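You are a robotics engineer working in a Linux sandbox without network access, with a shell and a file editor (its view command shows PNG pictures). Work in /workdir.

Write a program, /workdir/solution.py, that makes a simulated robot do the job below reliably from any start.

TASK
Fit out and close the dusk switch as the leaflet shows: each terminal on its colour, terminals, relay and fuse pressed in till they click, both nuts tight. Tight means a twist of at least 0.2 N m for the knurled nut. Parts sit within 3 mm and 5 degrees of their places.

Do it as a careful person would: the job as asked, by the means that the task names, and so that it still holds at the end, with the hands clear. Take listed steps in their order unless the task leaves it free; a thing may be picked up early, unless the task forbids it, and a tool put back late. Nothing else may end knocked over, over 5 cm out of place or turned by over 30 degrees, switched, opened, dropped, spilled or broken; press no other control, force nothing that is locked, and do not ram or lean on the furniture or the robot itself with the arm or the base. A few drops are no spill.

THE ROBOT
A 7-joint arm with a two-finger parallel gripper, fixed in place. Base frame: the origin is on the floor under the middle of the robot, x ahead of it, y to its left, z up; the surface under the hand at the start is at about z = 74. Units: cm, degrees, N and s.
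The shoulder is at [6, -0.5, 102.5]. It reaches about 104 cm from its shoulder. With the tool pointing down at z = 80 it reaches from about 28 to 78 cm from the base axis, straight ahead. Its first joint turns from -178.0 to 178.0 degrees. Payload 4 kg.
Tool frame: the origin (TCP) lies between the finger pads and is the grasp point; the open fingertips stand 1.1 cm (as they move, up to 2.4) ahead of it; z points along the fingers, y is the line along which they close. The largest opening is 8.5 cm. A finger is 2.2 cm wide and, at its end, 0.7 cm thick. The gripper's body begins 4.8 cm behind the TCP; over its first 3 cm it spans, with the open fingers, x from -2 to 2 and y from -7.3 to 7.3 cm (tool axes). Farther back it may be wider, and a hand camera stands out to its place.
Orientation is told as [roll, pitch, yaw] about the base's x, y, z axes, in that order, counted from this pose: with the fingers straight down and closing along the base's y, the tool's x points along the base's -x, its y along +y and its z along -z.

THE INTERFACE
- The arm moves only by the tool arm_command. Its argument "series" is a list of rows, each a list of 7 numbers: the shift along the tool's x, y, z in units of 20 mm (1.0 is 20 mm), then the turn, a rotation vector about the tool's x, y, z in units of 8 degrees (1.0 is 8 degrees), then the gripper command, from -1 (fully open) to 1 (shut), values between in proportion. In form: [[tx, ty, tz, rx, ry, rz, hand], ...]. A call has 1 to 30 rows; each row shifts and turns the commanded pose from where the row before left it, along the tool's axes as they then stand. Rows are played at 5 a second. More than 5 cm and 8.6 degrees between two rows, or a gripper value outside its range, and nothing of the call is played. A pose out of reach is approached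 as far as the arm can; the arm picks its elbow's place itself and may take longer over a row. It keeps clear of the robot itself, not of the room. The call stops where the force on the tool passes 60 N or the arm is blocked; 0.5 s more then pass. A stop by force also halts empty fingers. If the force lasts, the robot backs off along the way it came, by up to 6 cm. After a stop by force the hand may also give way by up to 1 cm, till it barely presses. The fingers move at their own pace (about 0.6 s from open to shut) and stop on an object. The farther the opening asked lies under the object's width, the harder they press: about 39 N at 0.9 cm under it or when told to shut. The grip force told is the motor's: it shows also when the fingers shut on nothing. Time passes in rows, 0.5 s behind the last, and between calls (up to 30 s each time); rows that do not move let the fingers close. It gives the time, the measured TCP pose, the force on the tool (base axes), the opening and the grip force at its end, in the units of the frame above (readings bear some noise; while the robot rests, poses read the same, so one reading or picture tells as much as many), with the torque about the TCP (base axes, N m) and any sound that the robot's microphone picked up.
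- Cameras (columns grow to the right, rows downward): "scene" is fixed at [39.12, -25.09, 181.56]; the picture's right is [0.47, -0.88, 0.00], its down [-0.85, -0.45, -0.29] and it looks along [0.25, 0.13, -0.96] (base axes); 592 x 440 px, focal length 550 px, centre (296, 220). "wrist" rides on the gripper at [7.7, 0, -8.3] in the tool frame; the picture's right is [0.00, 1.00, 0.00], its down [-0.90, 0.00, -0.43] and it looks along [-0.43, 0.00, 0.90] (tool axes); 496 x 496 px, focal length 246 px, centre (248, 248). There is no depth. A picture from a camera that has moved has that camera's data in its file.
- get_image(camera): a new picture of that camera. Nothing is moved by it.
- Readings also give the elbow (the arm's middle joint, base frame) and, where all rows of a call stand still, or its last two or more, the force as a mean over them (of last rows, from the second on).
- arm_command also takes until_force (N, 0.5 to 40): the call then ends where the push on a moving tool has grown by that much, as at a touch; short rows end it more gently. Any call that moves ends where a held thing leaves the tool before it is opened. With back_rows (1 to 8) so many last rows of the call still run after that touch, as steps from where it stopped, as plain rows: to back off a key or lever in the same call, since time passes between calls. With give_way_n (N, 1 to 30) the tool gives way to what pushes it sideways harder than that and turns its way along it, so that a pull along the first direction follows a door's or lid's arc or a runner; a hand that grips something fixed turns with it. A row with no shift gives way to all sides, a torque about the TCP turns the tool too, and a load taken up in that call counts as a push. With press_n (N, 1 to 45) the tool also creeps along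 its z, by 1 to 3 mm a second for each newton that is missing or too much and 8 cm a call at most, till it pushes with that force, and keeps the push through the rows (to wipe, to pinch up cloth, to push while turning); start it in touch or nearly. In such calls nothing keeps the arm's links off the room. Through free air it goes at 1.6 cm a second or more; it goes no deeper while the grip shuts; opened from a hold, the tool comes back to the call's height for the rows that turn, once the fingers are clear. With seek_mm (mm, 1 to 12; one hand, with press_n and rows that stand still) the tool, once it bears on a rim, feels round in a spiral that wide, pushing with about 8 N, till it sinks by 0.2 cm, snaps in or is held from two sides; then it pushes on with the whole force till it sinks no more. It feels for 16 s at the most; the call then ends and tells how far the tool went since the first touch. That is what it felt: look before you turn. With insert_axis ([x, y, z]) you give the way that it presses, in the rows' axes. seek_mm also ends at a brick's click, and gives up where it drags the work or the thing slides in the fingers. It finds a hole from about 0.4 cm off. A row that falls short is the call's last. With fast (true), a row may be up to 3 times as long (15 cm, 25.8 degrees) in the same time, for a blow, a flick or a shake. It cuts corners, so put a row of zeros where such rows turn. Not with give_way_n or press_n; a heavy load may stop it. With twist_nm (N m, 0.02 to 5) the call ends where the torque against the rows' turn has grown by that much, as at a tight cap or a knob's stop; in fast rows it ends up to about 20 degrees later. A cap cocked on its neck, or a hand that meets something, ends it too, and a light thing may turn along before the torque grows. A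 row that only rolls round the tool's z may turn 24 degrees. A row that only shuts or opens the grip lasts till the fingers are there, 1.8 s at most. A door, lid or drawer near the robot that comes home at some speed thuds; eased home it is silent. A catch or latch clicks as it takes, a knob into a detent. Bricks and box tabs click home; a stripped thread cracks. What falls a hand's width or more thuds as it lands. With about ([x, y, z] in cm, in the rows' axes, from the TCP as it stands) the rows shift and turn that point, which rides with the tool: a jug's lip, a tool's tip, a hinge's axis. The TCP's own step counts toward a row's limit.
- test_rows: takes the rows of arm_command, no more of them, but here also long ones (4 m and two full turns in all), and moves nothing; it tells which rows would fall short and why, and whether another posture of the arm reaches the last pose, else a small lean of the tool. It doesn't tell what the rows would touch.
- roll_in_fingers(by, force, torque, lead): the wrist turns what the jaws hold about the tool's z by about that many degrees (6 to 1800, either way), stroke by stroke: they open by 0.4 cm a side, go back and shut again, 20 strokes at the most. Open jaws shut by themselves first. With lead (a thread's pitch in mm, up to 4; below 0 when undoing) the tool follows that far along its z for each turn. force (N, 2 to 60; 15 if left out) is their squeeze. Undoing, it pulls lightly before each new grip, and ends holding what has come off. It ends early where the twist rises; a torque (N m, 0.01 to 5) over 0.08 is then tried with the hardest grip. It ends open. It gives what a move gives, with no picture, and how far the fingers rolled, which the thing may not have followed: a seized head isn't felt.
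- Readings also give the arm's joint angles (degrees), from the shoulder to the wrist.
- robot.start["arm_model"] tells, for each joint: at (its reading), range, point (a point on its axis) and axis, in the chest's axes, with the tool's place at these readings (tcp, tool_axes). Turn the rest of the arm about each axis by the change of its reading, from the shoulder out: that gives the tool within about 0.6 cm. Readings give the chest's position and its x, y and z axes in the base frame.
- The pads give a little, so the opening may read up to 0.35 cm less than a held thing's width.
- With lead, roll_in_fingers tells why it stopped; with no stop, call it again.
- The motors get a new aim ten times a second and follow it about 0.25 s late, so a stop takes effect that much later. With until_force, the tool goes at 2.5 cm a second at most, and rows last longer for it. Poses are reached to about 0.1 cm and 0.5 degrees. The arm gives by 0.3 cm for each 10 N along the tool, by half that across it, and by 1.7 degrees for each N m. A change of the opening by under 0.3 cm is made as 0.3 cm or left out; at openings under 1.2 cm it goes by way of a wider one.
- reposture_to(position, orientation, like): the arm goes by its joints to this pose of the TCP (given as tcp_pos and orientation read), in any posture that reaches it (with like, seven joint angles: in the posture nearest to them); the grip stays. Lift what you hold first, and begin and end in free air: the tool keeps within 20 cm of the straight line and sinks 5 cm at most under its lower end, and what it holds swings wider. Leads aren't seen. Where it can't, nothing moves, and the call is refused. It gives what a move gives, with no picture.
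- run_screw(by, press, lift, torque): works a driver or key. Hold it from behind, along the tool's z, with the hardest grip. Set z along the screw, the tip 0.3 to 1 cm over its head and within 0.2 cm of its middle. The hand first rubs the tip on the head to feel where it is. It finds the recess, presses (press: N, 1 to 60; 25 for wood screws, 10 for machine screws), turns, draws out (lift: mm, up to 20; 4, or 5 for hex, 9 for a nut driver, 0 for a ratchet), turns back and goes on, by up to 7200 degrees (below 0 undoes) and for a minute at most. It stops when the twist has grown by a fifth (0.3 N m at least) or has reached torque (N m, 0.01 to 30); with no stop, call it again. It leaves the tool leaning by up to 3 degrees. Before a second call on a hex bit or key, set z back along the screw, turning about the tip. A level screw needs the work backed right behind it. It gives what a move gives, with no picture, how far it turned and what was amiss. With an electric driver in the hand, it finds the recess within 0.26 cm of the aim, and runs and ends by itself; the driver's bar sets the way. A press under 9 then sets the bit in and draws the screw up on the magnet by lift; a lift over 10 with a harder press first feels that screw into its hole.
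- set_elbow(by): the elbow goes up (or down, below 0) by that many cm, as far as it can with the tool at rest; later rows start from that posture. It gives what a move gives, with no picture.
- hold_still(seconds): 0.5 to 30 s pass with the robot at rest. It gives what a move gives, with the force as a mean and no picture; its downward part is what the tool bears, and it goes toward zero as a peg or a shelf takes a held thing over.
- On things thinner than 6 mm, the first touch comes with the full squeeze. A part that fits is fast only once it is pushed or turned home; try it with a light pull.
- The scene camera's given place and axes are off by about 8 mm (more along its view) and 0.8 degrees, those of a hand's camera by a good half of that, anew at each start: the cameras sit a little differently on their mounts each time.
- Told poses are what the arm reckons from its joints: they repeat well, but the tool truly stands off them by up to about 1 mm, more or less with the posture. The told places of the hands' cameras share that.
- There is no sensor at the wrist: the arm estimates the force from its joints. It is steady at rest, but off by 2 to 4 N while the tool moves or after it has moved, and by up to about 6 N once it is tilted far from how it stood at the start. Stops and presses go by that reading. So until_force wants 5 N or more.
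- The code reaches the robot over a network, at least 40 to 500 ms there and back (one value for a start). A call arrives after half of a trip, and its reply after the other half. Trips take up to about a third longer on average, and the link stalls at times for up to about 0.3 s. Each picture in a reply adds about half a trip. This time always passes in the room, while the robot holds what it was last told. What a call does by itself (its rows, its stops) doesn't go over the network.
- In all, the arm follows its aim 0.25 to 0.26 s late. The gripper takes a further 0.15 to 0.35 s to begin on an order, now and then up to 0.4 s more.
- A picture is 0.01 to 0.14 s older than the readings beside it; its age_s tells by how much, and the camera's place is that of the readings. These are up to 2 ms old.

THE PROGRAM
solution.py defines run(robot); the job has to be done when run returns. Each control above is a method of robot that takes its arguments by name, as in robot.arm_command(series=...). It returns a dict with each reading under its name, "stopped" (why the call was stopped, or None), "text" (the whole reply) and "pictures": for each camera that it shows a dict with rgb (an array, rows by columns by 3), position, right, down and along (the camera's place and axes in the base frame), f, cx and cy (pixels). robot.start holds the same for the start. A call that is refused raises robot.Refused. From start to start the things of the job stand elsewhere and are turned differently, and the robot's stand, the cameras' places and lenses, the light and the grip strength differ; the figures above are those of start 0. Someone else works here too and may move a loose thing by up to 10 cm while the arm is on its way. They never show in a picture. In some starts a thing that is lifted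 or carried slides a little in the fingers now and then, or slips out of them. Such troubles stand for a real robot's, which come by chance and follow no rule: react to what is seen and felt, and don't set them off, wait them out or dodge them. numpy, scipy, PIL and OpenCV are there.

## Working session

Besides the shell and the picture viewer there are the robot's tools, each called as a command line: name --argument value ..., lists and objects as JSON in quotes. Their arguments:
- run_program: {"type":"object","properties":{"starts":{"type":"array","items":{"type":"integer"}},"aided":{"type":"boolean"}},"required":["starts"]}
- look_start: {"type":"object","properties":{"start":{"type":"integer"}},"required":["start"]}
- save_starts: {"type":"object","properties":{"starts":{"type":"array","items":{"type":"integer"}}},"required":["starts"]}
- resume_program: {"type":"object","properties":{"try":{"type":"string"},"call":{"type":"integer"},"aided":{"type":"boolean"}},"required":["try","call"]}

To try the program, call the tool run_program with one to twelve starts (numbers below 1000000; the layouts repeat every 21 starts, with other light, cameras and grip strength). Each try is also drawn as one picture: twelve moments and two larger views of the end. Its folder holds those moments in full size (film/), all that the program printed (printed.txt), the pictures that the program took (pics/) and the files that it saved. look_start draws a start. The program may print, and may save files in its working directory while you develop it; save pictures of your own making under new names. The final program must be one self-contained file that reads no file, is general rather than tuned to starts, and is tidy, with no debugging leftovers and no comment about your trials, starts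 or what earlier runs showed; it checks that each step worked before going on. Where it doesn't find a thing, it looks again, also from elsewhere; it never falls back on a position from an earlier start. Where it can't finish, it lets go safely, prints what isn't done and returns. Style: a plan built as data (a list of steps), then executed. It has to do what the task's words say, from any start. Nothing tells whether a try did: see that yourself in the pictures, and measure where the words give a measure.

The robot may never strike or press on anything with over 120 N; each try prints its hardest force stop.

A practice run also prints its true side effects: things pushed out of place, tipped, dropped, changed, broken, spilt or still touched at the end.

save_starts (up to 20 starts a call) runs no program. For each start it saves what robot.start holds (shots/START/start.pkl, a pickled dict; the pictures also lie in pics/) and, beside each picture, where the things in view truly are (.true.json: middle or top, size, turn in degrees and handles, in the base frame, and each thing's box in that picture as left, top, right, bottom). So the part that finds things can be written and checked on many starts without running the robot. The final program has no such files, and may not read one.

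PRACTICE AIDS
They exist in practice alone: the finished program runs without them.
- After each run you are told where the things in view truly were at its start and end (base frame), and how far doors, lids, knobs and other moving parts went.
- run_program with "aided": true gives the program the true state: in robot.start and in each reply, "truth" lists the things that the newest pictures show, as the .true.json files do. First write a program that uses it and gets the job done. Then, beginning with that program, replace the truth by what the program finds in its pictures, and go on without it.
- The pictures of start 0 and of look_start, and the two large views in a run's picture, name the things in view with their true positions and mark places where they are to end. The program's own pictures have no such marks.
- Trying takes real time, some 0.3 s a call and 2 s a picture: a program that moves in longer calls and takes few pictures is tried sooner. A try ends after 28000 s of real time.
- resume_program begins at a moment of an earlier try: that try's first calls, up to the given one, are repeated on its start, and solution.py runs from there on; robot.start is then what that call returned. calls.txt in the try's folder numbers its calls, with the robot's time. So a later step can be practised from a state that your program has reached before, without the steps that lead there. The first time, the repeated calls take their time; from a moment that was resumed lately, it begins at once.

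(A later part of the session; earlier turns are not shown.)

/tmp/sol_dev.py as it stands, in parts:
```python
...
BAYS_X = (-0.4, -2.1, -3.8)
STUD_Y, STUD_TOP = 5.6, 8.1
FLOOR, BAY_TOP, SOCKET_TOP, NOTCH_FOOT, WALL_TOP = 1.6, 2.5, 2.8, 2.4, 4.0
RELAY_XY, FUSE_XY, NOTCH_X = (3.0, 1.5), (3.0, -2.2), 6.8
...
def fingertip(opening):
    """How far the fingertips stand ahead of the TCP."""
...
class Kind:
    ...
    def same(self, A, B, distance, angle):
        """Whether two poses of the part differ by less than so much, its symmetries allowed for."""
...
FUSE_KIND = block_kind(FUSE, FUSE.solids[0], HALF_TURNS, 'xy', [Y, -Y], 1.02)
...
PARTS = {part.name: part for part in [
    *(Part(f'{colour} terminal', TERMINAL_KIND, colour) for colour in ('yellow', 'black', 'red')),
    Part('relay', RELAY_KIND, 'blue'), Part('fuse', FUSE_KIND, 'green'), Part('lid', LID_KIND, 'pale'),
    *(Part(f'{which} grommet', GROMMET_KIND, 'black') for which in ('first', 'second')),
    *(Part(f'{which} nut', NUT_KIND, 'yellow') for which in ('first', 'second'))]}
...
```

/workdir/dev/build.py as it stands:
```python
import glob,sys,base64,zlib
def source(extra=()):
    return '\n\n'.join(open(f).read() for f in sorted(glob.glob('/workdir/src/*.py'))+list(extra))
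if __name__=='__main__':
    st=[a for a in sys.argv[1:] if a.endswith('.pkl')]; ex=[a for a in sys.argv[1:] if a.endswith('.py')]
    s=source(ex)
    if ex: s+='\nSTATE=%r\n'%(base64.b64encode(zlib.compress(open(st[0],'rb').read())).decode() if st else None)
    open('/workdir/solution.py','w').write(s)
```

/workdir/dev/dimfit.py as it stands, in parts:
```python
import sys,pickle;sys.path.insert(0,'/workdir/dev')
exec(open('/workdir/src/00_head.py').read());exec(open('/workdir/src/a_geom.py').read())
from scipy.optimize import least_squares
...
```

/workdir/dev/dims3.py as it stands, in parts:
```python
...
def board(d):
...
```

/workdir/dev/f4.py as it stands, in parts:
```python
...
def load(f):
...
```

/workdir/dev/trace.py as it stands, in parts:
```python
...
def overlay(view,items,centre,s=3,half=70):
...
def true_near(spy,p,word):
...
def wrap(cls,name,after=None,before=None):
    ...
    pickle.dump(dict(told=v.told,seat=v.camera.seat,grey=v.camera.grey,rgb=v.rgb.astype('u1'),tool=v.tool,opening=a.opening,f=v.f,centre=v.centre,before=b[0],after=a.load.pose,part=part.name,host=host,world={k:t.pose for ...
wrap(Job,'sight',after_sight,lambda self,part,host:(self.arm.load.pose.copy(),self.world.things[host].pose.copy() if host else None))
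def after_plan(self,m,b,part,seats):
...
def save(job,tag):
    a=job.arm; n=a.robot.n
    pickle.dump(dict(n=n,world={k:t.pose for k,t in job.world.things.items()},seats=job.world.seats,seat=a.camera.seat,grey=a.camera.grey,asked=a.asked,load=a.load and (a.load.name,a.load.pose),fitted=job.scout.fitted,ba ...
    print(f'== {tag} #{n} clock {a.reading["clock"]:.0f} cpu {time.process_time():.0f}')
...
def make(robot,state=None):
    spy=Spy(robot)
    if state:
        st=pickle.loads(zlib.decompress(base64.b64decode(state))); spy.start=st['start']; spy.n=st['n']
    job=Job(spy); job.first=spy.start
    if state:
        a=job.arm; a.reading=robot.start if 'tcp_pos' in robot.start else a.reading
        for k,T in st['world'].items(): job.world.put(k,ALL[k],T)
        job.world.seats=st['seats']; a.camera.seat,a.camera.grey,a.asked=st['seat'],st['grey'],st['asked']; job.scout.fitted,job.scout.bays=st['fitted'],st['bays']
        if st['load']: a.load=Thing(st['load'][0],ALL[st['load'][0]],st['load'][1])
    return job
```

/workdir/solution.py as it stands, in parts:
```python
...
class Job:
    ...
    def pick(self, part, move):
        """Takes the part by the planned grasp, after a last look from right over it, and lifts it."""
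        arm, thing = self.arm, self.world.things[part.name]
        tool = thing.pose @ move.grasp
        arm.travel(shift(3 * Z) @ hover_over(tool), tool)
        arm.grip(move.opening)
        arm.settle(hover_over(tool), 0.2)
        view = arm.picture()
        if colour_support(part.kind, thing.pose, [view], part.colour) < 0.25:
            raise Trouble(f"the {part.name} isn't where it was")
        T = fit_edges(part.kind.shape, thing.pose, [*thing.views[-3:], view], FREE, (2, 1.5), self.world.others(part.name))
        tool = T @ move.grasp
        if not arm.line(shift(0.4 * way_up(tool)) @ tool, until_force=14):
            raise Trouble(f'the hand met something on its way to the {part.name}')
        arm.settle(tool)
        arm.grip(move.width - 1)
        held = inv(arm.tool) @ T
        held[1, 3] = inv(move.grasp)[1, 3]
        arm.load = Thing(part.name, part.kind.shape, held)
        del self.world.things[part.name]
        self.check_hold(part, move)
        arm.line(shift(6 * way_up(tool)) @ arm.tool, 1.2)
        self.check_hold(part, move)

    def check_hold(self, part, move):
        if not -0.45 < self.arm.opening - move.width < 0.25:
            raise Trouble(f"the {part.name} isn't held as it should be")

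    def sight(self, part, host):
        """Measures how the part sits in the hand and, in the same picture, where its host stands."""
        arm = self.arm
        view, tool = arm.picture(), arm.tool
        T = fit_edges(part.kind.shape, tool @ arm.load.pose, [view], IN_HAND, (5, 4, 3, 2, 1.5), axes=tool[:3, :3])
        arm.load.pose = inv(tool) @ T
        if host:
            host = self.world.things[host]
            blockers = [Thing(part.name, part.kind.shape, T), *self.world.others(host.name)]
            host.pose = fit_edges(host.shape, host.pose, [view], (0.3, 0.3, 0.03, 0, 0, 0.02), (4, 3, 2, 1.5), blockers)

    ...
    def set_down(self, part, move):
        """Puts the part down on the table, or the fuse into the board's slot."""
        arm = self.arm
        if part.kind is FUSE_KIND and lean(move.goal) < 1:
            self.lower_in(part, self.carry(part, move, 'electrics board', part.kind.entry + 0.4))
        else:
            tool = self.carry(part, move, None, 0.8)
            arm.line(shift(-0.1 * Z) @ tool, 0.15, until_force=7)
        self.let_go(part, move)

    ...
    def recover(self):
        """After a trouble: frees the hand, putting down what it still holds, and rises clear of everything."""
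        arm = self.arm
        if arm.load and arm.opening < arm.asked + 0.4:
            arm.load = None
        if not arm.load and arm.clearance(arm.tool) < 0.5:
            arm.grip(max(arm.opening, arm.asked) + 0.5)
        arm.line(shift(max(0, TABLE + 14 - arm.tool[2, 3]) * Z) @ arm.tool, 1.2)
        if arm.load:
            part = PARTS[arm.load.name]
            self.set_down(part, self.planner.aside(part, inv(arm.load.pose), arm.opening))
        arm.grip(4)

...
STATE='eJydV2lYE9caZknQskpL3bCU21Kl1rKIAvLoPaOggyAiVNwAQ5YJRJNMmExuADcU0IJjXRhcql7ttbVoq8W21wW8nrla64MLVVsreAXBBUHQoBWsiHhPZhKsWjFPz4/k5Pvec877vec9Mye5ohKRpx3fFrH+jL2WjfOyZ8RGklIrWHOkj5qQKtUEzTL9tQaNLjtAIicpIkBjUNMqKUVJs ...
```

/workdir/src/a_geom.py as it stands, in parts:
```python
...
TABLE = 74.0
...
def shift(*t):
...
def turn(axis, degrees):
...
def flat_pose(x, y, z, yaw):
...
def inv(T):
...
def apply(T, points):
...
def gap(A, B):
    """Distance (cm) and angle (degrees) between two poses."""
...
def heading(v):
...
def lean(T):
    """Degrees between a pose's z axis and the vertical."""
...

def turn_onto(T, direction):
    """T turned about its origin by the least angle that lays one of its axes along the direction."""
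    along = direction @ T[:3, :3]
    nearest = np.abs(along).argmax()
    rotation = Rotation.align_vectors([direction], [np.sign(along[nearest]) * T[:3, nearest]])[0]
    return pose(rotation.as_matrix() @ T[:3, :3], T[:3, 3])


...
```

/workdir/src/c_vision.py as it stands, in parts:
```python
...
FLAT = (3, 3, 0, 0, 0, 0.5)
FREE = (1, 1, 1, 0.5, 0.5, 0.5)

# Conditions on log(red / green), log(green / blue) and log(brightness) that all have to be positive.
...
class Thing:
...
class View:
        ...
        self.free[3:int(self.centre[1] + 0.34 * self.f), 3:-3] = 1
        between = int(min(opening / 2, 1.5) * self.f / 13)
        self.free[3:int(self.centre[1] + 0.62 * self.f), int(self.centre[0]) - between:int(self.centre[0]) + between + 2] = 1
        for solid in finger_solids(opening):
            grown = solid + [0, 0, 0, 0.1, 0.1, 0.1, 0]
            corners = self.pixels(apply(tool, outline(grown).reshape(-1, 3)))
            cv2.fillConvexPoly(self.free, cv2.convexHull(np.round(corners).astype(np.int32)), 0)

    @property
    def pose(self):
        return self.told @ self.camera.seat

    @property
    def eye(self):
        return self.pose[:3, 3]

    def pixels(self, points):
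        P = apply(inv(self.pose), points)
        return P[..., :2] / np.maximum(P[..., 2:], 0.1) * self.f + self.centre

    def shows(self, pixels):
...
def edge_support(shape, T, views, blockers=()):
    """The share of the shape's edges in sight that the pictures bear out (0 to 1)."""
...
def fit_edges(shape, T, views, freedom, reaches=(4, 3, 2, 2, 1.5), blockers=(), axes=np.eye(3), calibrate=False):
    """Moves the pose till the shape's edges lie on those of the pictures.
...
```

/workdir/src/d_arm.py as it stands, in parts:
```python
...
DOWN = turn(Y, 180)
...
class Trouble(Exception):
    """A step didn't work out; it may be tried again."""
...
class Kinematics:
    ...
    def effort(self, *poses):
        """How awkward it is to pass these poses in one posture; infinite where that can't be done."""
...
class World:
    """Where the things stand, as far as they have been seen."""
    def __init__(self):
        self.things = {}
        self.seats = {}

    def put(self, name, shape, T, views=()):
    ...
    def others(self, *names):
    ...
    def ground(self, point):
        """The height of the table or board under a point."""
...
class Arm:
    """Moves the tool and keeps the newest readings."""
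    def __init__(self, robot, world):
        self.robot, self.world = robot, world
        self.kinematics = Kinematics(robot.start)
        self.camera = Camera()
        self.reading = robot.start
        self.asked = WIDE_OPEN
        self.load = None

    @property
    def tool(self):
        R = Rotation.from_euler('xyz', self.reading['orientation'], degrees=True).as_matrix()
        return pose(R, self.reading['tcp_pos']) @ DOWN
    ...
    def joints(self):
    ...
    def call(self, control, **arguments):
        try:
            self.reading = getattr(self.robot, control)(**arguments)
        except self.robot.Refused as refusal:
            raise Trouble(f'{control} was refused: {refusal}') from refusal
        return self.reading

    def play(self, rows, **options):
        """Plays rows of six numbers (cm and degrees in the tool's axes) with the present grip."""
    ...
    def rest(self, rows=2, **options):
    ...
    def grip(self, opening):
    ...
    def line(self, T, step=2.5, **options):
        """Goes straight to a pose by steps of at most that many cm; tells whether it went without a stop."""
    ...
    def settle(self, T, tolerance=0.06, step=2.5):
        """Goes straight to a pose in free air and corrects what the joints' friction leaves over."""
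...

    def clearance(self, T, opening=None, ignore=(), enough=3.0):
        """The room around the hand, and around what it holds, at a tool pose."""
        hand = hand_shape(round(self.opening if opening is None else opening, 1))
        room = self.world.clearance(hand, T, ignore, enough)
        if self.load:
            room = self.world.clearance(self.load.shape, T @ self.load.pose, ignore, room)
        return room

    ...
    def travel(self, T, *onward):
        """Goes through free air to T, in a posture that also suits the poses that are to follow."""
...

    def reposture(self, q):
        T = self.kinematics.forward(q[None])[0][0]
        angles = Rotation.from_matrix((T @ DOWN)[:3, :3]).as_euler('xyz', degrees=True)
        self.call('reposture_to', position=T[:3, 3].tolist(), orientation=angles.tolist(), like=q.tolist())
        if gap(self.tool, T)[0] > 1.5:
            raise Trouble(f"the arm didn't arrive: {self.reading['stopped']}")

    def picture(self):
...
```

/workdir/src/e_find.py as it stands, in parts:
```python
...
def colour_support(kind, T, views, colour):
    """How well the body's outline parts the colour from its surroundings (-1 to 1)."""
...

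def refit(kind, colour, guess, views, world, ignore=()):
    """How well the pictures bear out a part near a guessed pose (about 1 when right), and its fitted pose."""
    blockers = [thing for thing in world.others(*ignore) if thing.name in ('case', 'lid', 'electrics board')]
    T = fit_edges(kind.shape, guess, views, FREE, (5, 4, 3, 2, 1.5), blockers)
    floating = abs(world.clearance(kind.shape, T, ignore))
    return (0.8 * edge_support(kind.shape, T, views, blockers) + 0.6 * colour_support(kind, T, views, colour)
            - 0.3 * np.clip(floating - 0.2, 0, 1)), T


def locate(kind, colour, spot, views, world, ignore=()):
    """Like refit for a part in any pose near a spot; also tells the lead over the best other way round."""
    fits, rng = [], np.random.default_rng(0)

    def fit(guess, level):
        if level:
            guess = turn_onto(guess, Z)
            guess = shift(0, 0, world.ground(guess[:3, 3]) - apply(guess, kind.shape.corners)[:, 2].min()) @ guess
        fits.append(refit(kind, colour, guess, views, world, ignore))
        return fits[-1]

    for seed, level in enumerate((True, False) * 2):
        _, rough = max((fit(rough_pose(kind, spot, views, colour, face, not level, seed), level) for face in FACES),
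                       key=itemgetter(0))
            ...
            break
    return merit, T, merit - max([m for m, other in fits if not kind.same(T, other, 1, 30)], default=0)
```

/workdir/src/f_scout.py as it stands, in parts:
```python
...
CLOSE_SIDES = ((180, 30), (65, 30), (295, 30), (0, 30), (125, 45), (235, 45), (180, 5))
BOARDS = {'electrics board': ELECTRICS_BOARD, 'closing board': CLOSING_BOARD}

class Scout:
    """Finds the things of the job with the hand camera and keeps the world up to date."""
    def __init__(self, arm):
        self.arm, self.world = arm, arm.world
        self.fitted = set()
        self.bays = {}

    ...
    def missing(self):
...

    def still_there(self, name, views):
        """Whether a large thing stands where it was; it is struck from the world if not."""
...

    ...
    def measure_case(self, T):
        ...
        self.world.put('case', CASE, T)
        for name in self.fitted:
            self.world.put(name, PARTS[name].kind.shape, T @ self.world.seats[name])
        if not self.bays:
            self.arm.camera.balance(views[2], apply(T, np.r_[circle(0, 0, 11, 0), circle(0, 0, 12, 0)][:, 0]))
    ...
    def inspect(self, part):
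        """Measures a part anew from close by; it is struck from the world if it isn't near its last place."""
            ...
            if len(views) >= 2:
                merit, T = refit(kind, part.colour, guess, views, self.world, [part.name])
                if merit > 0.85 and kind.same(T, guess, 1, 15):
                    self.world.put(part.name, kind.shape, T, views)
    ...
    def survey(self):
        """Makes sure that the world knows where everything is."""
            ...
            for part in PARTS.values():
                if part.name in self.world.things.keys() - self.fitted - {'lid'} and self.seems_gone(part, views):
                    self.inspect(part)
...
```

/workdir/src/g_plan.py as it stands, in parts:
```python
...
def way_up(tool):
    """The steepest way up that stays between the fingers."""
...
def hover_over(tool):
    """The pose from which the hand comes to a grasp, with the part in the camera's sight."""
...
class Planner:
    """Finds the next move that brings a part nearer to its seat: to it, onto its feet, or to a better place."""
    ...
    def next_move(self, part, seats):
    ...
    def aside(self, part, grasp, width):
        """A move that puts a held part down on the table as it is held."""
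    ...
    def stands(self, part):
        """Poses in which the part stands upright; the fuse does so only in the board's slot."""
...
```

View /tmp/m.png

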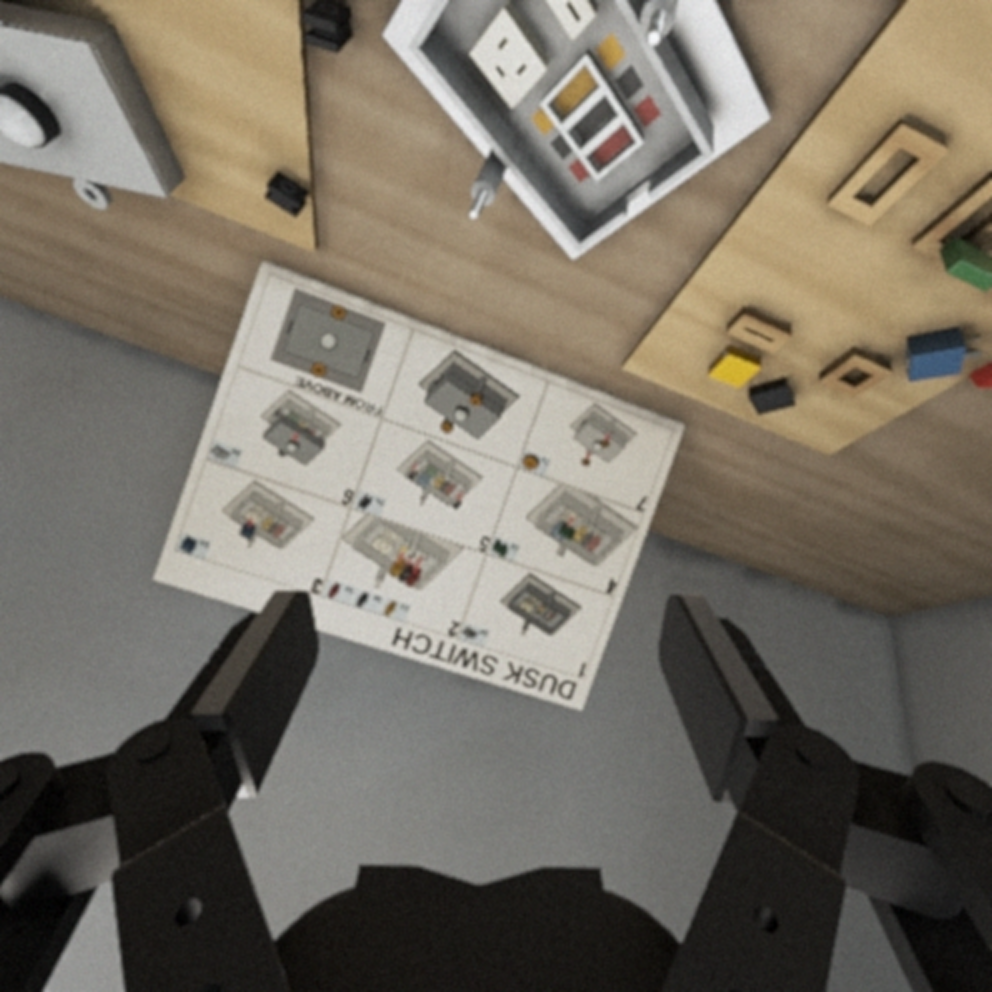

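```bash
cd /workdir && grep -h "heard" runs/0{09,12}_start0/printed.txt | cut -c1-260 | head -5
python3 - <<'EOF'
import re
p='src/d_arm.py'; s=open(p).read()
s=s.replace("""        self.load = None

    @property
    def tool""","""        self.load = None
        self.heard = ''

    @property
    def tool""")
s=s.replace("""from refusal
        return self.reading
""","""from refusal
        self.heard += str(self.reading.get('heard', ''))
        return self.reading
""")
s=s.replace("""    @property
    def force(self):
        return np.array(self.reading['wrist_force'])
""","""    @property
    def clicked(self):
        \"\"\"Whether something has snapped home, and not come out again, since the sounds were last forgotten.\"\"\"
        return self.heard.rfind('snap') > self.heard.rfind('pop')
""")
s=s.replace("""    def clearance(self, T, opening=None""","""    def rise(self, height):
        self.line(shift(height * Z) @ self.tool, 1.0)

    def push(self, forces, is_home):
        \"\"\"Presses along the tool with one force after another till the thing is home; tells whether it is.\"\"\"
        for force in forces:
            if not is_home():
                self.rest(6, press_n=force)
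        return is_home()

    def clearance(self, T, opening=None""")
s=s.replace("""    def reposture(self, q):""","""    def go_home(self):
        \"\"\"Goes to a posture high over the front of the table.\"\"\"
        q = np.array([np.clip(heading(self.tool[:3, 3]), -30, 30), 15, 0, 88, 0, 77, np.copysign(90, self.joints[6])])
        self.reposture(q)

    def reposture(self, q):""")
open(p,'w').write(s)
EOF
cat > src/h_job.py <<'EOF'
# ----------------------------------------------------------------------------- handling the parts
HELD_FAST = (0.3, 0.03, 0.02, 0.01, 0.15, 0.02)
HELD_LOOSELY = (0.3, 0.03, 0.3, 0.01, 0.15, 0.02)


class Hand:
    """Picks parts up, carries them under the camera's eye and puts them down."""

    def __init__(self, arm, planner):
        self.arm, self.world, self.planner = arm, arm.world, planner

    def pick(self, part, move):
        """Takes the part by the planned grasp, after a last look from right over it, and lifts it."""
        arm, thing = self.arm, self.world.things[part.name]
        tool = thing.pose @ move.grasp
        arm.travel(shift(3 * Z) @ hover_over(tool), tool)
        arm.grip(move.opening)
        arm.settle(hover_over(tool), 0.2)
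        view = arm.picture()
        if colour_support(part.kind, thing.pose, [view], part.colour) < 0.25:
            raise Trouble(f"the {part.name} isn't where it was")
        freedom = (1, 1, 0.3, 0.002, 0.002, 0.5) if is_level(thing.pose) else FREE
        T = fit_edges(part.kind.shape, thing.pose, [*thing.views[-3:], view], freedom, (2, 1.5), self.world.others(part.name))
        tool = T @ move.grasp
        if not arm.line(shift(0.4 * way_up(tool)) @ tool, until_force=14):
            raise Trouble(f'the hand met something on its way to the {part.name}')
        arm.settle(tool)
        arm.grip(move.width - 1)
        held = inv(arm.tool) @ T
        held[1, 3] = inv(move.grasp)[1, 3]
        arm.load = Thing(part.name, part.kind.shape, held)
        del self.world.things[part.name]
        self.check_hold(part, move)
        arm.line(shift(6 * way_up(tool)) @ arm.tool, 1.2)
        self.check_hold(part, move)

    def check_hold(self, part, move):
        if not -0.45 < self.arm.opening - move.width < 0.25:
            raise Trouble(f"the {part.name} isn't held as it should be")

    def sight(self, part, host):
        """Measures how the part sits in the hand and, in the same picture, where its host stands."""
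        arm, shape = self.arm, part.kind.shape
        view, tool = arm.picture(), arm.tool
        fast, slid = (fit_edges(shape, tool @ arm.load.pose, [view], freedom, (5, 4, 3, 2, 1.5), axes=tool[:3, :3])
                      for freedom in (HELD_FAST, HELD_LOOSELY))
        T = slid if edge_support(shape, slid, [view]) > edge_support(shape, fast, [view]) + 0.12 else fast
        arm.load.pose = inv(tool) @ T
        if host:
            host = self.world.things[host]
            blockers = [Thing(part.name, shape, T), *self.world.others(host.name)]
            host.pose = fit_edges(host.shape, host.pose, [view], (0.3, 0.3, 0.03, 0, 0, 0.02), (4, 3, 2, 1.5), blockers)

    def carry(self, move, height):
        tool = move.goal @ inv(self.arm.load.pose)
        self.arm.travel(shift((height + 4) * Z) @ tool, tool)

    def align(self, part, move, host, height):
        """Brings the part to that height over its goal, which goes with its host; gives the tool's pose at the goal."""
        arm = self.arm
        local = inv(self.world.things[host].pose) @ move.goal if host else move.goal
        for rise in (1, 0, 0, 0):
            self.check_hold(part, move)
            arm.settle(shift((height + rise) * Z) @ move.goal @ inv(arm.load.pose), 0.1 if rise else 0.03, 1.2)
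            self.sight(part, host)
            move.goal = self.world.things[host].pose @ local if host else local
            off = gap(arm.tool @ arm.load.pose, shift((height + rise) * Z) @ move.goal)
            if np.less(off, (0.06, 1) if host else (0.3, 3)).all() and not (rise and host):
                break
        tool = move.goal @ inv(arm.load.pose)
        arm.settle(shift(height * Z) @ tool, 0.03, 1.2)
        return tool

    def height_over(self, goal):
        """How far the held part is above its goal."""
        return (self.arm.tool @ self.arm.load.pose - goal)[2, 3]

    def insert(self, part, move, host):
        """Carries the part to its goal on the host and lets it enter there, feeling for the opening if need be."""
        arm, entry = self.arm, part.kind.entry
        self.carry(move, entry + 0.4)
        for _ in range(3):
            arm.heard = ''
            arm.line(self.align(part, move, host, entry + 0.4), 0.15, until_force=8)
            if self.height_over(move.goal) > entry - 0.35:
                arm.rest(2, press_n=12, seek_mm=3, insert_axis=(-Z @ arm.tool[:3, :3]).tolist())
            self.check_hold(part, move)
            if arm.clicked or self.height_over(move.goal) < entry - 0.35:
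                return
            arm.rise(1.5)
        raise Trouble(f"the {part.name} doesn't enter its place")

    def let_go(self, part, move):
        arm = self.arm
        self.world.put(part.name, part.kind.shape, arm.tool @ arm.load.pose)
        arm.grip(move.release)
        arm.load = None
        arm.line(hover_over(arm.tool), 1.0)

    def set_down(self, part, move):
        """Puts the part down on the table, or the fuse into the board's slot."""
        if part.kind is FUSE_KIND and lean(move.goal) < 1:
            self.insert(part, move, 'electrics board')
        else:
            self.carry(move, 0.8)
            self.arm.line(shift(-0.1 * Z) @ self.align(part, move, None, 0.8), 0.15, until_force=7)
        self.let_go(part, move)

    def press(self, part, forces, is_home):
        """Presses on the top of a part that stands in its seat, with the shut fingers."""
        arm, T = self.arm, self.world.things[part.name].pose
        top = flat_pose(*apply(T, part.kind.shape.high[2] * Z), heading(T[:3, 0]))
        tools = [top @ turn(Z, yaw) @ DOWN @ shift(0, 0, -fingertip(0)) for yaw in range(0, 360, 90)]
        tool = min(tools, key=lambda T: arm.kinematics.effort(T) - 10 * arm.clearance(T, 0, [part.name], 0.6))
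        arm.travel(shift(6 * Z) @ tool, tool)
        arm.grip(0)
        arm.settle(shift(0.5 * Z) @ tool)
        arm.line(shift(-1.2 * Z) @ tool, 0.2, until_force=8)
        arm.push(forces, is_home)
        arm.rise(6)
        arm.grip(4)

    def recover(self):
        """After a trouble: frees the hand, putting down what it still holds, and rises clear of everything."""
        arm = self.arm
        if arm.load and arm.opening < arm.asked + 0.4:
            arm.load = None
        if not arm.load and arm.clearance(arm.tool) < 0.5:
            arm.grip(max(arm.opening, arm.asked) + 0.5)
        arm.rise(max(0, TABLE + 14 - arm.tool[2, 3]))
        if arm.load:
            part = PARTS[arm.load.name]
            self.set_down(part, self.planner.aside(part, inv(arm.load.pose), arm.opening))
        arm.grip(4)
EOF
cat > src/i_run.py <<'EOF'
# ----------------------------------------------------------------------------- the plan and its execution
ATTEMPTS = 5
THREAD_PITCH = 1.0
TIGHT = 0.35


@dataclass
class Step:
    """Brings a part to its seat, a pose in the case's frame, and makes it fast there by a method of Job."""
    part: Part
    seat: np.ndarray
    fasten: object


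class Job:
    """Carries out the steps, each of which checks its own result."""

    def __init__(self, robot):
        self.world = World()
        self.arm = Arm(robot, self.world)
        self.scout = Scout(self.arm)
        self.planner = Planner(self.arm)
        self.hand = Hand(self.arm, self.planner)

    def place_of(self, step):
        return self.world.things['case'].pose @ step.seat

    def bring(self, step):
        """Regrasps the part till it can be brought to its seat, and lets it enter there; gives that last move."""
        part = step.part
        for _ in range(6):
            if part.name not in self.world.things or not self.scout.inspect(part):
                raise Trouble(f"the {part.name} isn't where it was")
            move = self.planner.next_move(part, [self.place_of(step) @ twin for twin in part.kind.twins])
            self.hand.pick(part, move)
            if move.final:
                self.hand.insert(part, move, 'case')
                return move
            self.hand.set_down(part, move)
        raise Trouble(f"the {part.name} can't be turned upright")

    def click_in(self, step, move):
        arm = self.arm
        arm.push((15, 22, 30), lambda: arm.clicked)
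        self.hand.let_go(step.part, move)
        if not arm.clicked:
            self.hand.press(step.part, (25, 35, 45), lambda: arm.clicked)
        if not arm.clicked:
            raise Trouble(f"the {step.part.name} didn't click")

    def slide_in(self, step, move):
        self.arm.push((10, 16, 24), lambda: self.hand.height_over(move.goal) < 0.03)
        self.hand.let_go(step.part, move)

    def screw_on(self, step, move):
        arm = self.arm
        for _ in range(4):
            arm.call('roll_in_fingers', by=1800, force=15, torque=TIGHT, lead=THREAD_PITCH)
        self.hand.let_go(step.part, move)

    def check_seat(self, step):
        part = step.part
        if not self.scout.inspect(part) or not part.kind.same(self.world.things[part.name].pose, self.place_of(step), 0.25, 4):
            raise Trouble(f"the {part.name} isn't in its place")

    def do(self, step):
        step.fasten(self, step, self.bring(step))
        self.check_seat(step)
        self.scout.mark_fitted(step.part, step.seat)

    def persist(self, action):
        """Tries an action till it works, with a new look round after each trouble; tells whether it worked."""
        for attempt in range(ATTEMPTS):
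            try:
                if attempt:
                    self.hand.recover()
                    self.scout.survey()
                action()
                return True
            except Trouble as trouble:
                print(f'Trouble: {trouble}')
        return False

    def withdraw(self):
        for action in (self.hand.recover, self.arm.go_home):
            with contextlib.suppress(Trouble):
                action()


def make_plan(bays):
    """The leaflet's steps; the middle terminal goes first, as the fingers wouldn't fit between the other two."""
    terminals = sorted(bays.items(), key=lambda bay: abs(bay[1] - BAYS_X[1]))
    return [
        *(Step(PARTS[f'{colour} terminal'], shift(x, 0, 3.1), Job.click_in) for colour, x in terminals),
        Step(PARTS['relay'], shift(*RELAY_XY, 4.18), Job.click_in),
        Step(PARTS['fuse'], shift(*FUSE_XY, 3.88), Job.click_in),
        Step(PARTS['first grommet'], shift(NOTCH_X, 0, 2.95), Job.slide_in),
        Step(PARTS['second grommet'], shift(-NOTCH_X, 0, 2.95), Job.slide_in),
        Step(PARTS['lid'], shift(0, 0, WALL_TOP), Job.slide_in),
        Step(PARTS['first nut'], shift(0, STUD_Y, 7.75), Job.screw_on),
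        Step(PARTS['second nut'], shift(0, -STUD_Y, 7.75), Job.screw_on),
    ]


def run(robot):
    job = Job(robot)
    job.arm.go_home()
    if job.persist(job.scout.survey):
        for step in make_plan(job.scout.bays):
            if not job.persist(functools.partial(job.do, step)):
                break
    job.withdraw()
    undone = [name for name in PARTS if name not in job.scout.fitted]
    print('Not fitted: ' + ', '.join(undone) if undone else 'The dusk switch is fitted out and closed.')
EOF
python3 - <<'EOF'
p='/workdir/src/a_geom.py'; s=open(p).read()
s=s.replace("def turn_onto(",'''def is_level(T):
    """Whether one of a pose's axes stands upright."""
    return np.abs(T[2, :3]).max() > np.cos(np.radians(0.5))


def turn_onto(''')
open(p,'w').write(s)
p='/workdir/src/e_find.py'; s=open(p).read()
old=s[s.index("def refit("):s.index("def locate(")]
new='''def laid_level(kind, T, world):
    """The pose nearest to T in which the part rests squarely on the table or a board."""
    T = turn_onto(T, Z)
    return shift(0, 0, world.ground(T[:3, 3]) - apply(T, kind.shape.corners)[:, 2].min()) @ T


def refit(kind, colour, guess, views, world, ignore=(), freedom=FREE):
    """How well the pictures bear out a part near a guessed pose (about 1 when right), and its fitted pose."""
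    blockers = [thing for thing in world.others(*ignore) if thing.name not in ('leaflet', 'closing board')
                and np.linalg.norm(thing.pose[:3, 3] - guess[:3, 3]) < thing.shape.radius + 10]
    T = fit_edges(kind.shape, guess, views, freedom, (5, 4, 3, 2, 1.5), blockers)
    floating = abs(world.clearance(kind.shape, T, ignore))
    return (0.8 * edge_support(kind.shape, T, views, blockers) + 0.6 * colour_support(kind, T, views, colour)
            - 0.3 * np.clip(floating - 0.2, 0, 1)), T


def prefer_level(kind, colour, found, views, world, ignore=()):
    """A found merit and pose, or those of the level pose next to it if the pictures bear that out as well."""
    merit, T = found
    if gap(T, turn_onto(T, Z))[1] < 14:
        level = max((refit(kind, colour, guess, views, world, ignore, LEVEL) for guess in
                     (turn_onto(T, Z), laid_level(kind, T, world))), key=itemgetter(0))
        if level[0] > merit - 0.04:
            return level
    return found


'''
s=s.replace(old,new)
s=s.replace('''        if level:
            guess = turn_onto(guess, Z)
            guess = shift(0, 0, world.ground(guess[:3, 3]) - apply(guess, kind.shape.corners)[:, 2].min()) @ guess
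        fits.append(refit(kind, colour, guess, views, world, ignore))
''','''        fits.append(refit(kind, colour, laid_level(kind, guess, world) if level else guess, views, world, ignore))
''')
s=s.replace('''    return merit, T, merit - max([m for m, other in fits if not kind.same(T, other, 1, 30)], default=0)''',
'''    lead = merit - max([m for m, other in fits if not kind.same(T, other, 1, 30)], default=0)
    return *prefer_level(kind, colour, (merit, T), views, world, ignore), lead''')
open(p,'w').write(s)
p='/workdir/src/c_vision.py'; s=open(p).read()
s=s.replace("FREE = (1, 1, 1, 0.5, 0.5, 0.5)\n","LEVEL = (1, 1, 0.3, 0, 0, 0.5)\nFREE = (1, 1, 1, 0.5, 0.5, 0.5)\n")
open(p,'w').write(s)
p='/workdir/src/h_job.py'; s=open(p).read()
s=s.replace("(1, 1, 0.3, 0.002, 0.002, 0.5) if","LEVEL if")
open(p,'w').write(s)
p='/workdir/src/f_scout.py'; s=open(p).read()
s=s.replace('''                merit, T = refit(kind, part.colour, guess, views, self.world, [part.name])
''','''                found = refit(kind, part.colour, guess, views, self.world, [part.name])
                merit, T = prefer_level(kind, part.colour, found, views, self.world, [part.name])
''')
s=s.replace("        self.fitted = set()\n","        self.fitted = {}\n")
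s=s.replace('''        for name in self.fitted:
            self.world.put(name, PARTS[name].kind.shape, T @ self.world.seats[name])
''','''        for name, seat in self.fitted.items():
            self.mark_fitted(PARTS[name], seat)
''')
s=s.replace('''    def still_there(''','''    def mark_fitted(self, part, seat):
        self.fitted[part.name] = seat
        self.world.put(part.name, part.kind.shape, self.world.things['case'].pose @ seat)

    def still_there(''')
s=s.replace("self.world.things.keys() - self.fitted - {'lid'}","self.world.things.keys() - {'lid', *self.fitted}")
open(p,'w').write(s)
p='/workdir/src/d_arm.py'; s=open(p).read()
s=s.replace("        self.seats = {}\n","")
open(p,'w').write(s)

p='/workdir/dev/trace.py'; s=open(p).read()
s=s.replace("wrap(Job,'sight'","wrap(Hand,'sight'").replace("seats=job.world.seats,","").replace("job.world.seats=st['seats']; ","").replace("job.scout.fitted,job.scout.bays=st['fitted'],st['bays']","job.scout.fitted,job.scout.bays=dict(st['fitted']),st['bays']")
s+='''
def after_inspect(self,r,b,part):
    t=self.world.things.get(part.name); sp=self.arm.robot
    if t is None: print(f'#{sp.n} inspect {part.name} GONE from {b[:3,3]}'); return
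    c=self.world.things['case'].pose; loc=(inv(c)@t.pose)[:3,3]
    m=refit(part.kind,part.colour,t.pose,t.views,self.world,[part.name],(0,)*6)[0]
    print(f"#{sp.n} inspect {part.name} m{m:.2f}/{len(t.views)} d{(t.pose-b)[:3,3]} lean{lean(t.pose):.1f}",f'incase{loc} yaw{heading((inv(c)@t.pose)[:3,0]):.1f}' if np.abs(loc[:2]).max()<8 else '',true_near(sp,apply(t.pose,part.kind.shape.middle),part.name.split()[-1]))
    cv2.imwrite(f'in_{sp.n:04d}.png',np.hstack([overlay(v,[(t.shape,t.pose)],t.pose[:3,3],*((2.5,45) if part.name!='lid' else (1,150))) for v in t.views[:4]])[...,::-1])
wrap(Scout,'inspect',after_inspect,lambda self,part:self.world.things[part.name].pose.copy())
'''
open(p,'w').write(s)
EOF
cat > dev/x1.py <<'EOF'
def run(robot):
    job=make(robot,STATE); a=job.arm; sp=a.robot
    def loud(on): return lambda self,*x,**k:setattr(sp,'verbose',on)
    def after_align(self,r,b,part,move,host,h): sp.verbose=bool(host); sp.ref=r[:3,3]; sp.verbose and print('  goal tool',r[:3,3])
    wrap(Hand,'align',after_align,loud(False)); wrap(Hand,'let_go',loud(False)); wrap(Hand,'recover',None,loud(False))
    wrap(Hand,'press',loud(False),loud(True))
    wrap(Job,'do',lambda self,r,b,step:save(job,step.part.name))
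    if not STATE:
        a.go_home(); job.persist(job.scout.survey); print(job.scout.bays,[p.name for p in job.scout.missing()]); save(job,'survey')
    for step in make_plan(job.scout.bays):
        if step.part.name not in job.scout.fitted and not job.persist(functools.partial(job.do,step)): print('GAVE UP',step.part.name); break
    job.withdraw(); print('fitted',len(job.scout.fitted),'calls',sp.n,'clock',a.reading['clock'],'cpu',time.process_time())
EOF
sed -i 's/^ATTEMPTS = 5/ATTEMPTS = 3/' src/i_run.py
python3 dev/build.py dev/trace.py dev/x1.py runs/007_start0/state_131.pkl && python3 -c "import solution"
```

```text
 #281 arm_  [ 55.98 -14.22  80.47] F [-4.  3. 10.] w 0.88 heard: snap
{'heard'} clock: 544.5
heard: snap
 #304 arm_  [ 55.92 -14.16  81.23] F [-2.  3. -1.] w 0.88 heard: pop
{'heard'} clock: 565.7
```

resume_program --try "007_start0" --call 131 --aided true

```text
start 0: the program ran to its end; ended at 1571 s after 565 calls; force stops 40, the hardest at 78 N; side effects: none; picture: runs/013_start0/film.png
truly, at the start (base frame, cm): dusk switch case middle [59.5, -12.5, 78.0], turned -118.0 degrees; slide-in grommet middle [62.0, -26.2, 75.2], turned -175.0 degrees; slide-in grommet middle [72.8, -29.3, 75.9], turned -15.0 degrees; sensor lid middle [72.8, -45.7, 77.6], turned 102.0 degrees; rail terminal middle [63.9, 22.9, 75.2], turned 89.0 degrees; rail terminal middle [73.4, 11.9, 75.5], turned -27.0 degrees; rail terminal middle [72.1, 7.4, 75.5], turned 88.0 degrees; plug-in relay middle [64.3, 17.7, 76.0], turned 46.0 degrees; plug-in fuse middle [58.7, 12.3, 76.5], turned -91.0 degrees; knurled nut middle [49.1, -28.7, 75.1], turned -100.0 degrees; knurled nut middle [58.5, -33.9, 75.6], turned 85.0 degrees
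truly, at the end (base frame, cm): dusk switch case middle [59.5, -12.5, 78.0], turned -118.0 degrees; slide-in grommet middle [62.0, -26.2, 75.2], turned -175.0 degrees; slide-in grommet middle [72.8, -29.3, 75.9], turned -15.0 degrees; sensor lid middle [72.8, -45.7, 77.6], turned 102.0 degrees; rail terminal middle [63.9, 22.9, 75.2], turned 89.0 degrees; rail terminal middle [60.5, -10.6, 77.1], turned -118.0 degrees; rail terminal middle [72.1, 7.4, 75.5], turned 87.0 degrees; plug-in relay middle [64.3, 17.7, 76.0], turned 46.0 degrees; plug-in fuse middle [58.7, 12.3, 76.5], turned -91.0 degrees; knurled nut middle [49.1, -28.7, 75.1], turned -100.0 degrees; knurled nut middle [58.5, -33.9, 75.6], turned 85.0 degrees; electrics board middle [63.5, 11.1, 75.0], turned -91.0 degrees
or arm so far: 86 N / stops so far: 116, the hardest at 78 N
 #675 arm_  [54.89 53.76 81.38] F [-1. -5.  4.] w 3.92 hardest press of base, trunk or arm so far: 86 N / stops so far: 116, the hardest at 78 N
 #677 repo  [64.57 51.45 87.95] F [-1.  4. -1.] w 3.88 hardest press of base, trunk or arm so far: 86 N / stops so far: 116, the hardest at 78 N
 #678 arm_  [64.55 51.46 87.94] F [-1.  4. -1.] w 3.88 hardest press of base, trunk or arm so far: 86 N / stops so far: 116, the hardest at 78 N
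 #680 repo  [55.07 51.06 79.89] F [ 4. -2. -1.] w 3.88 hardest press of base, trunk or arm so far: 86 N / stops so far: 116, the hardest at 78 N
 #681 arm_  [55.05 51.05 79.9 ] F [ 4. -3. -1.] w 3.88 hardest press of base, trunk or arm so far: 86 N / stops so far: 116, the hardest at 78 N
 #683 repo  [62.37 44.98 87.39] F [ 0.  3. -1.] w 3.88 hardest press of base, trunk or arm so far: 86 N / stops so far: 116, the hardest at 78 N
 #684 repo  [64.07 46.12 80.53] F [-0.  2. -2.] w 3.88 hardest press of base, trunk or arm so far: 86 N / stops so far: 116, the hardest at 78 N
 #685 arm_  [64.05 46.13 80.5 ] F [-0.  2. -1.] w 3.88 hardest press of base, trunk or arm so far: 86 N / stops so far: 116, the hardest at 78 N
 #687 repo  [59.36 49.55 80.5 ] F [ 2. -8. -6.] w 3.88 hardest press of base, trunk or arm so far: 86 N / stops so far: 116, the hardest at 78 N
 #688 arm_  [59.37 49.55 80.5 ] F [ 2. -9. -6.] w 3.88 hardest press of base, trunk or arm so far: 86 N / stops so far: 116, the hardest at 78 N
 #690 repo  [59.06 47.06 87.74] F [1. 3. 0.] w 3.88 hardest press of base, trunk or arm so far: 86 N / stops so far: 116, the hardest at 78 N
 #691 repo  [60.72 48.35 80.85] F [ 1.  2. -1.] w 3.88 hardest press of base, trunk or arm so far: 86 N / stops so far: 116, the hardest at 78 N
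 #692 arm_  [60.65 48.34 80.75] F [ 0.  3. -1.] w 3.88 hardest press of base, trunk or arm so far: 86 N / stops so far: 116, the hardest at 78 N
Trouble: the black terminal isn't where it was
GAVE UP black terminal
 #694 arm_  [60.6  48.29 88.  ] F [-1.  2. -2.] w 3.88 hardest press of base, trunk or arm so far: 86 N / stops so far: 116, the hardest at 78 N
 #695 arm_  [60.61 48.3  87.97] F [-1.  2. -2.] w 3.88 hardest press of base, trunk or arm so far: 86 N / stops so far: 116, the hardest at 78 N
 #696 repo  [ 41.85  20.88 105.17] F [-1.  5.  0.] w 3.88 hardest press of base, trunk or arm so far: 86 N / stops so far: 116, the hardest at 78 N
fitted 0 calls 696 clock 1571.2 cpu 55.786457577
```

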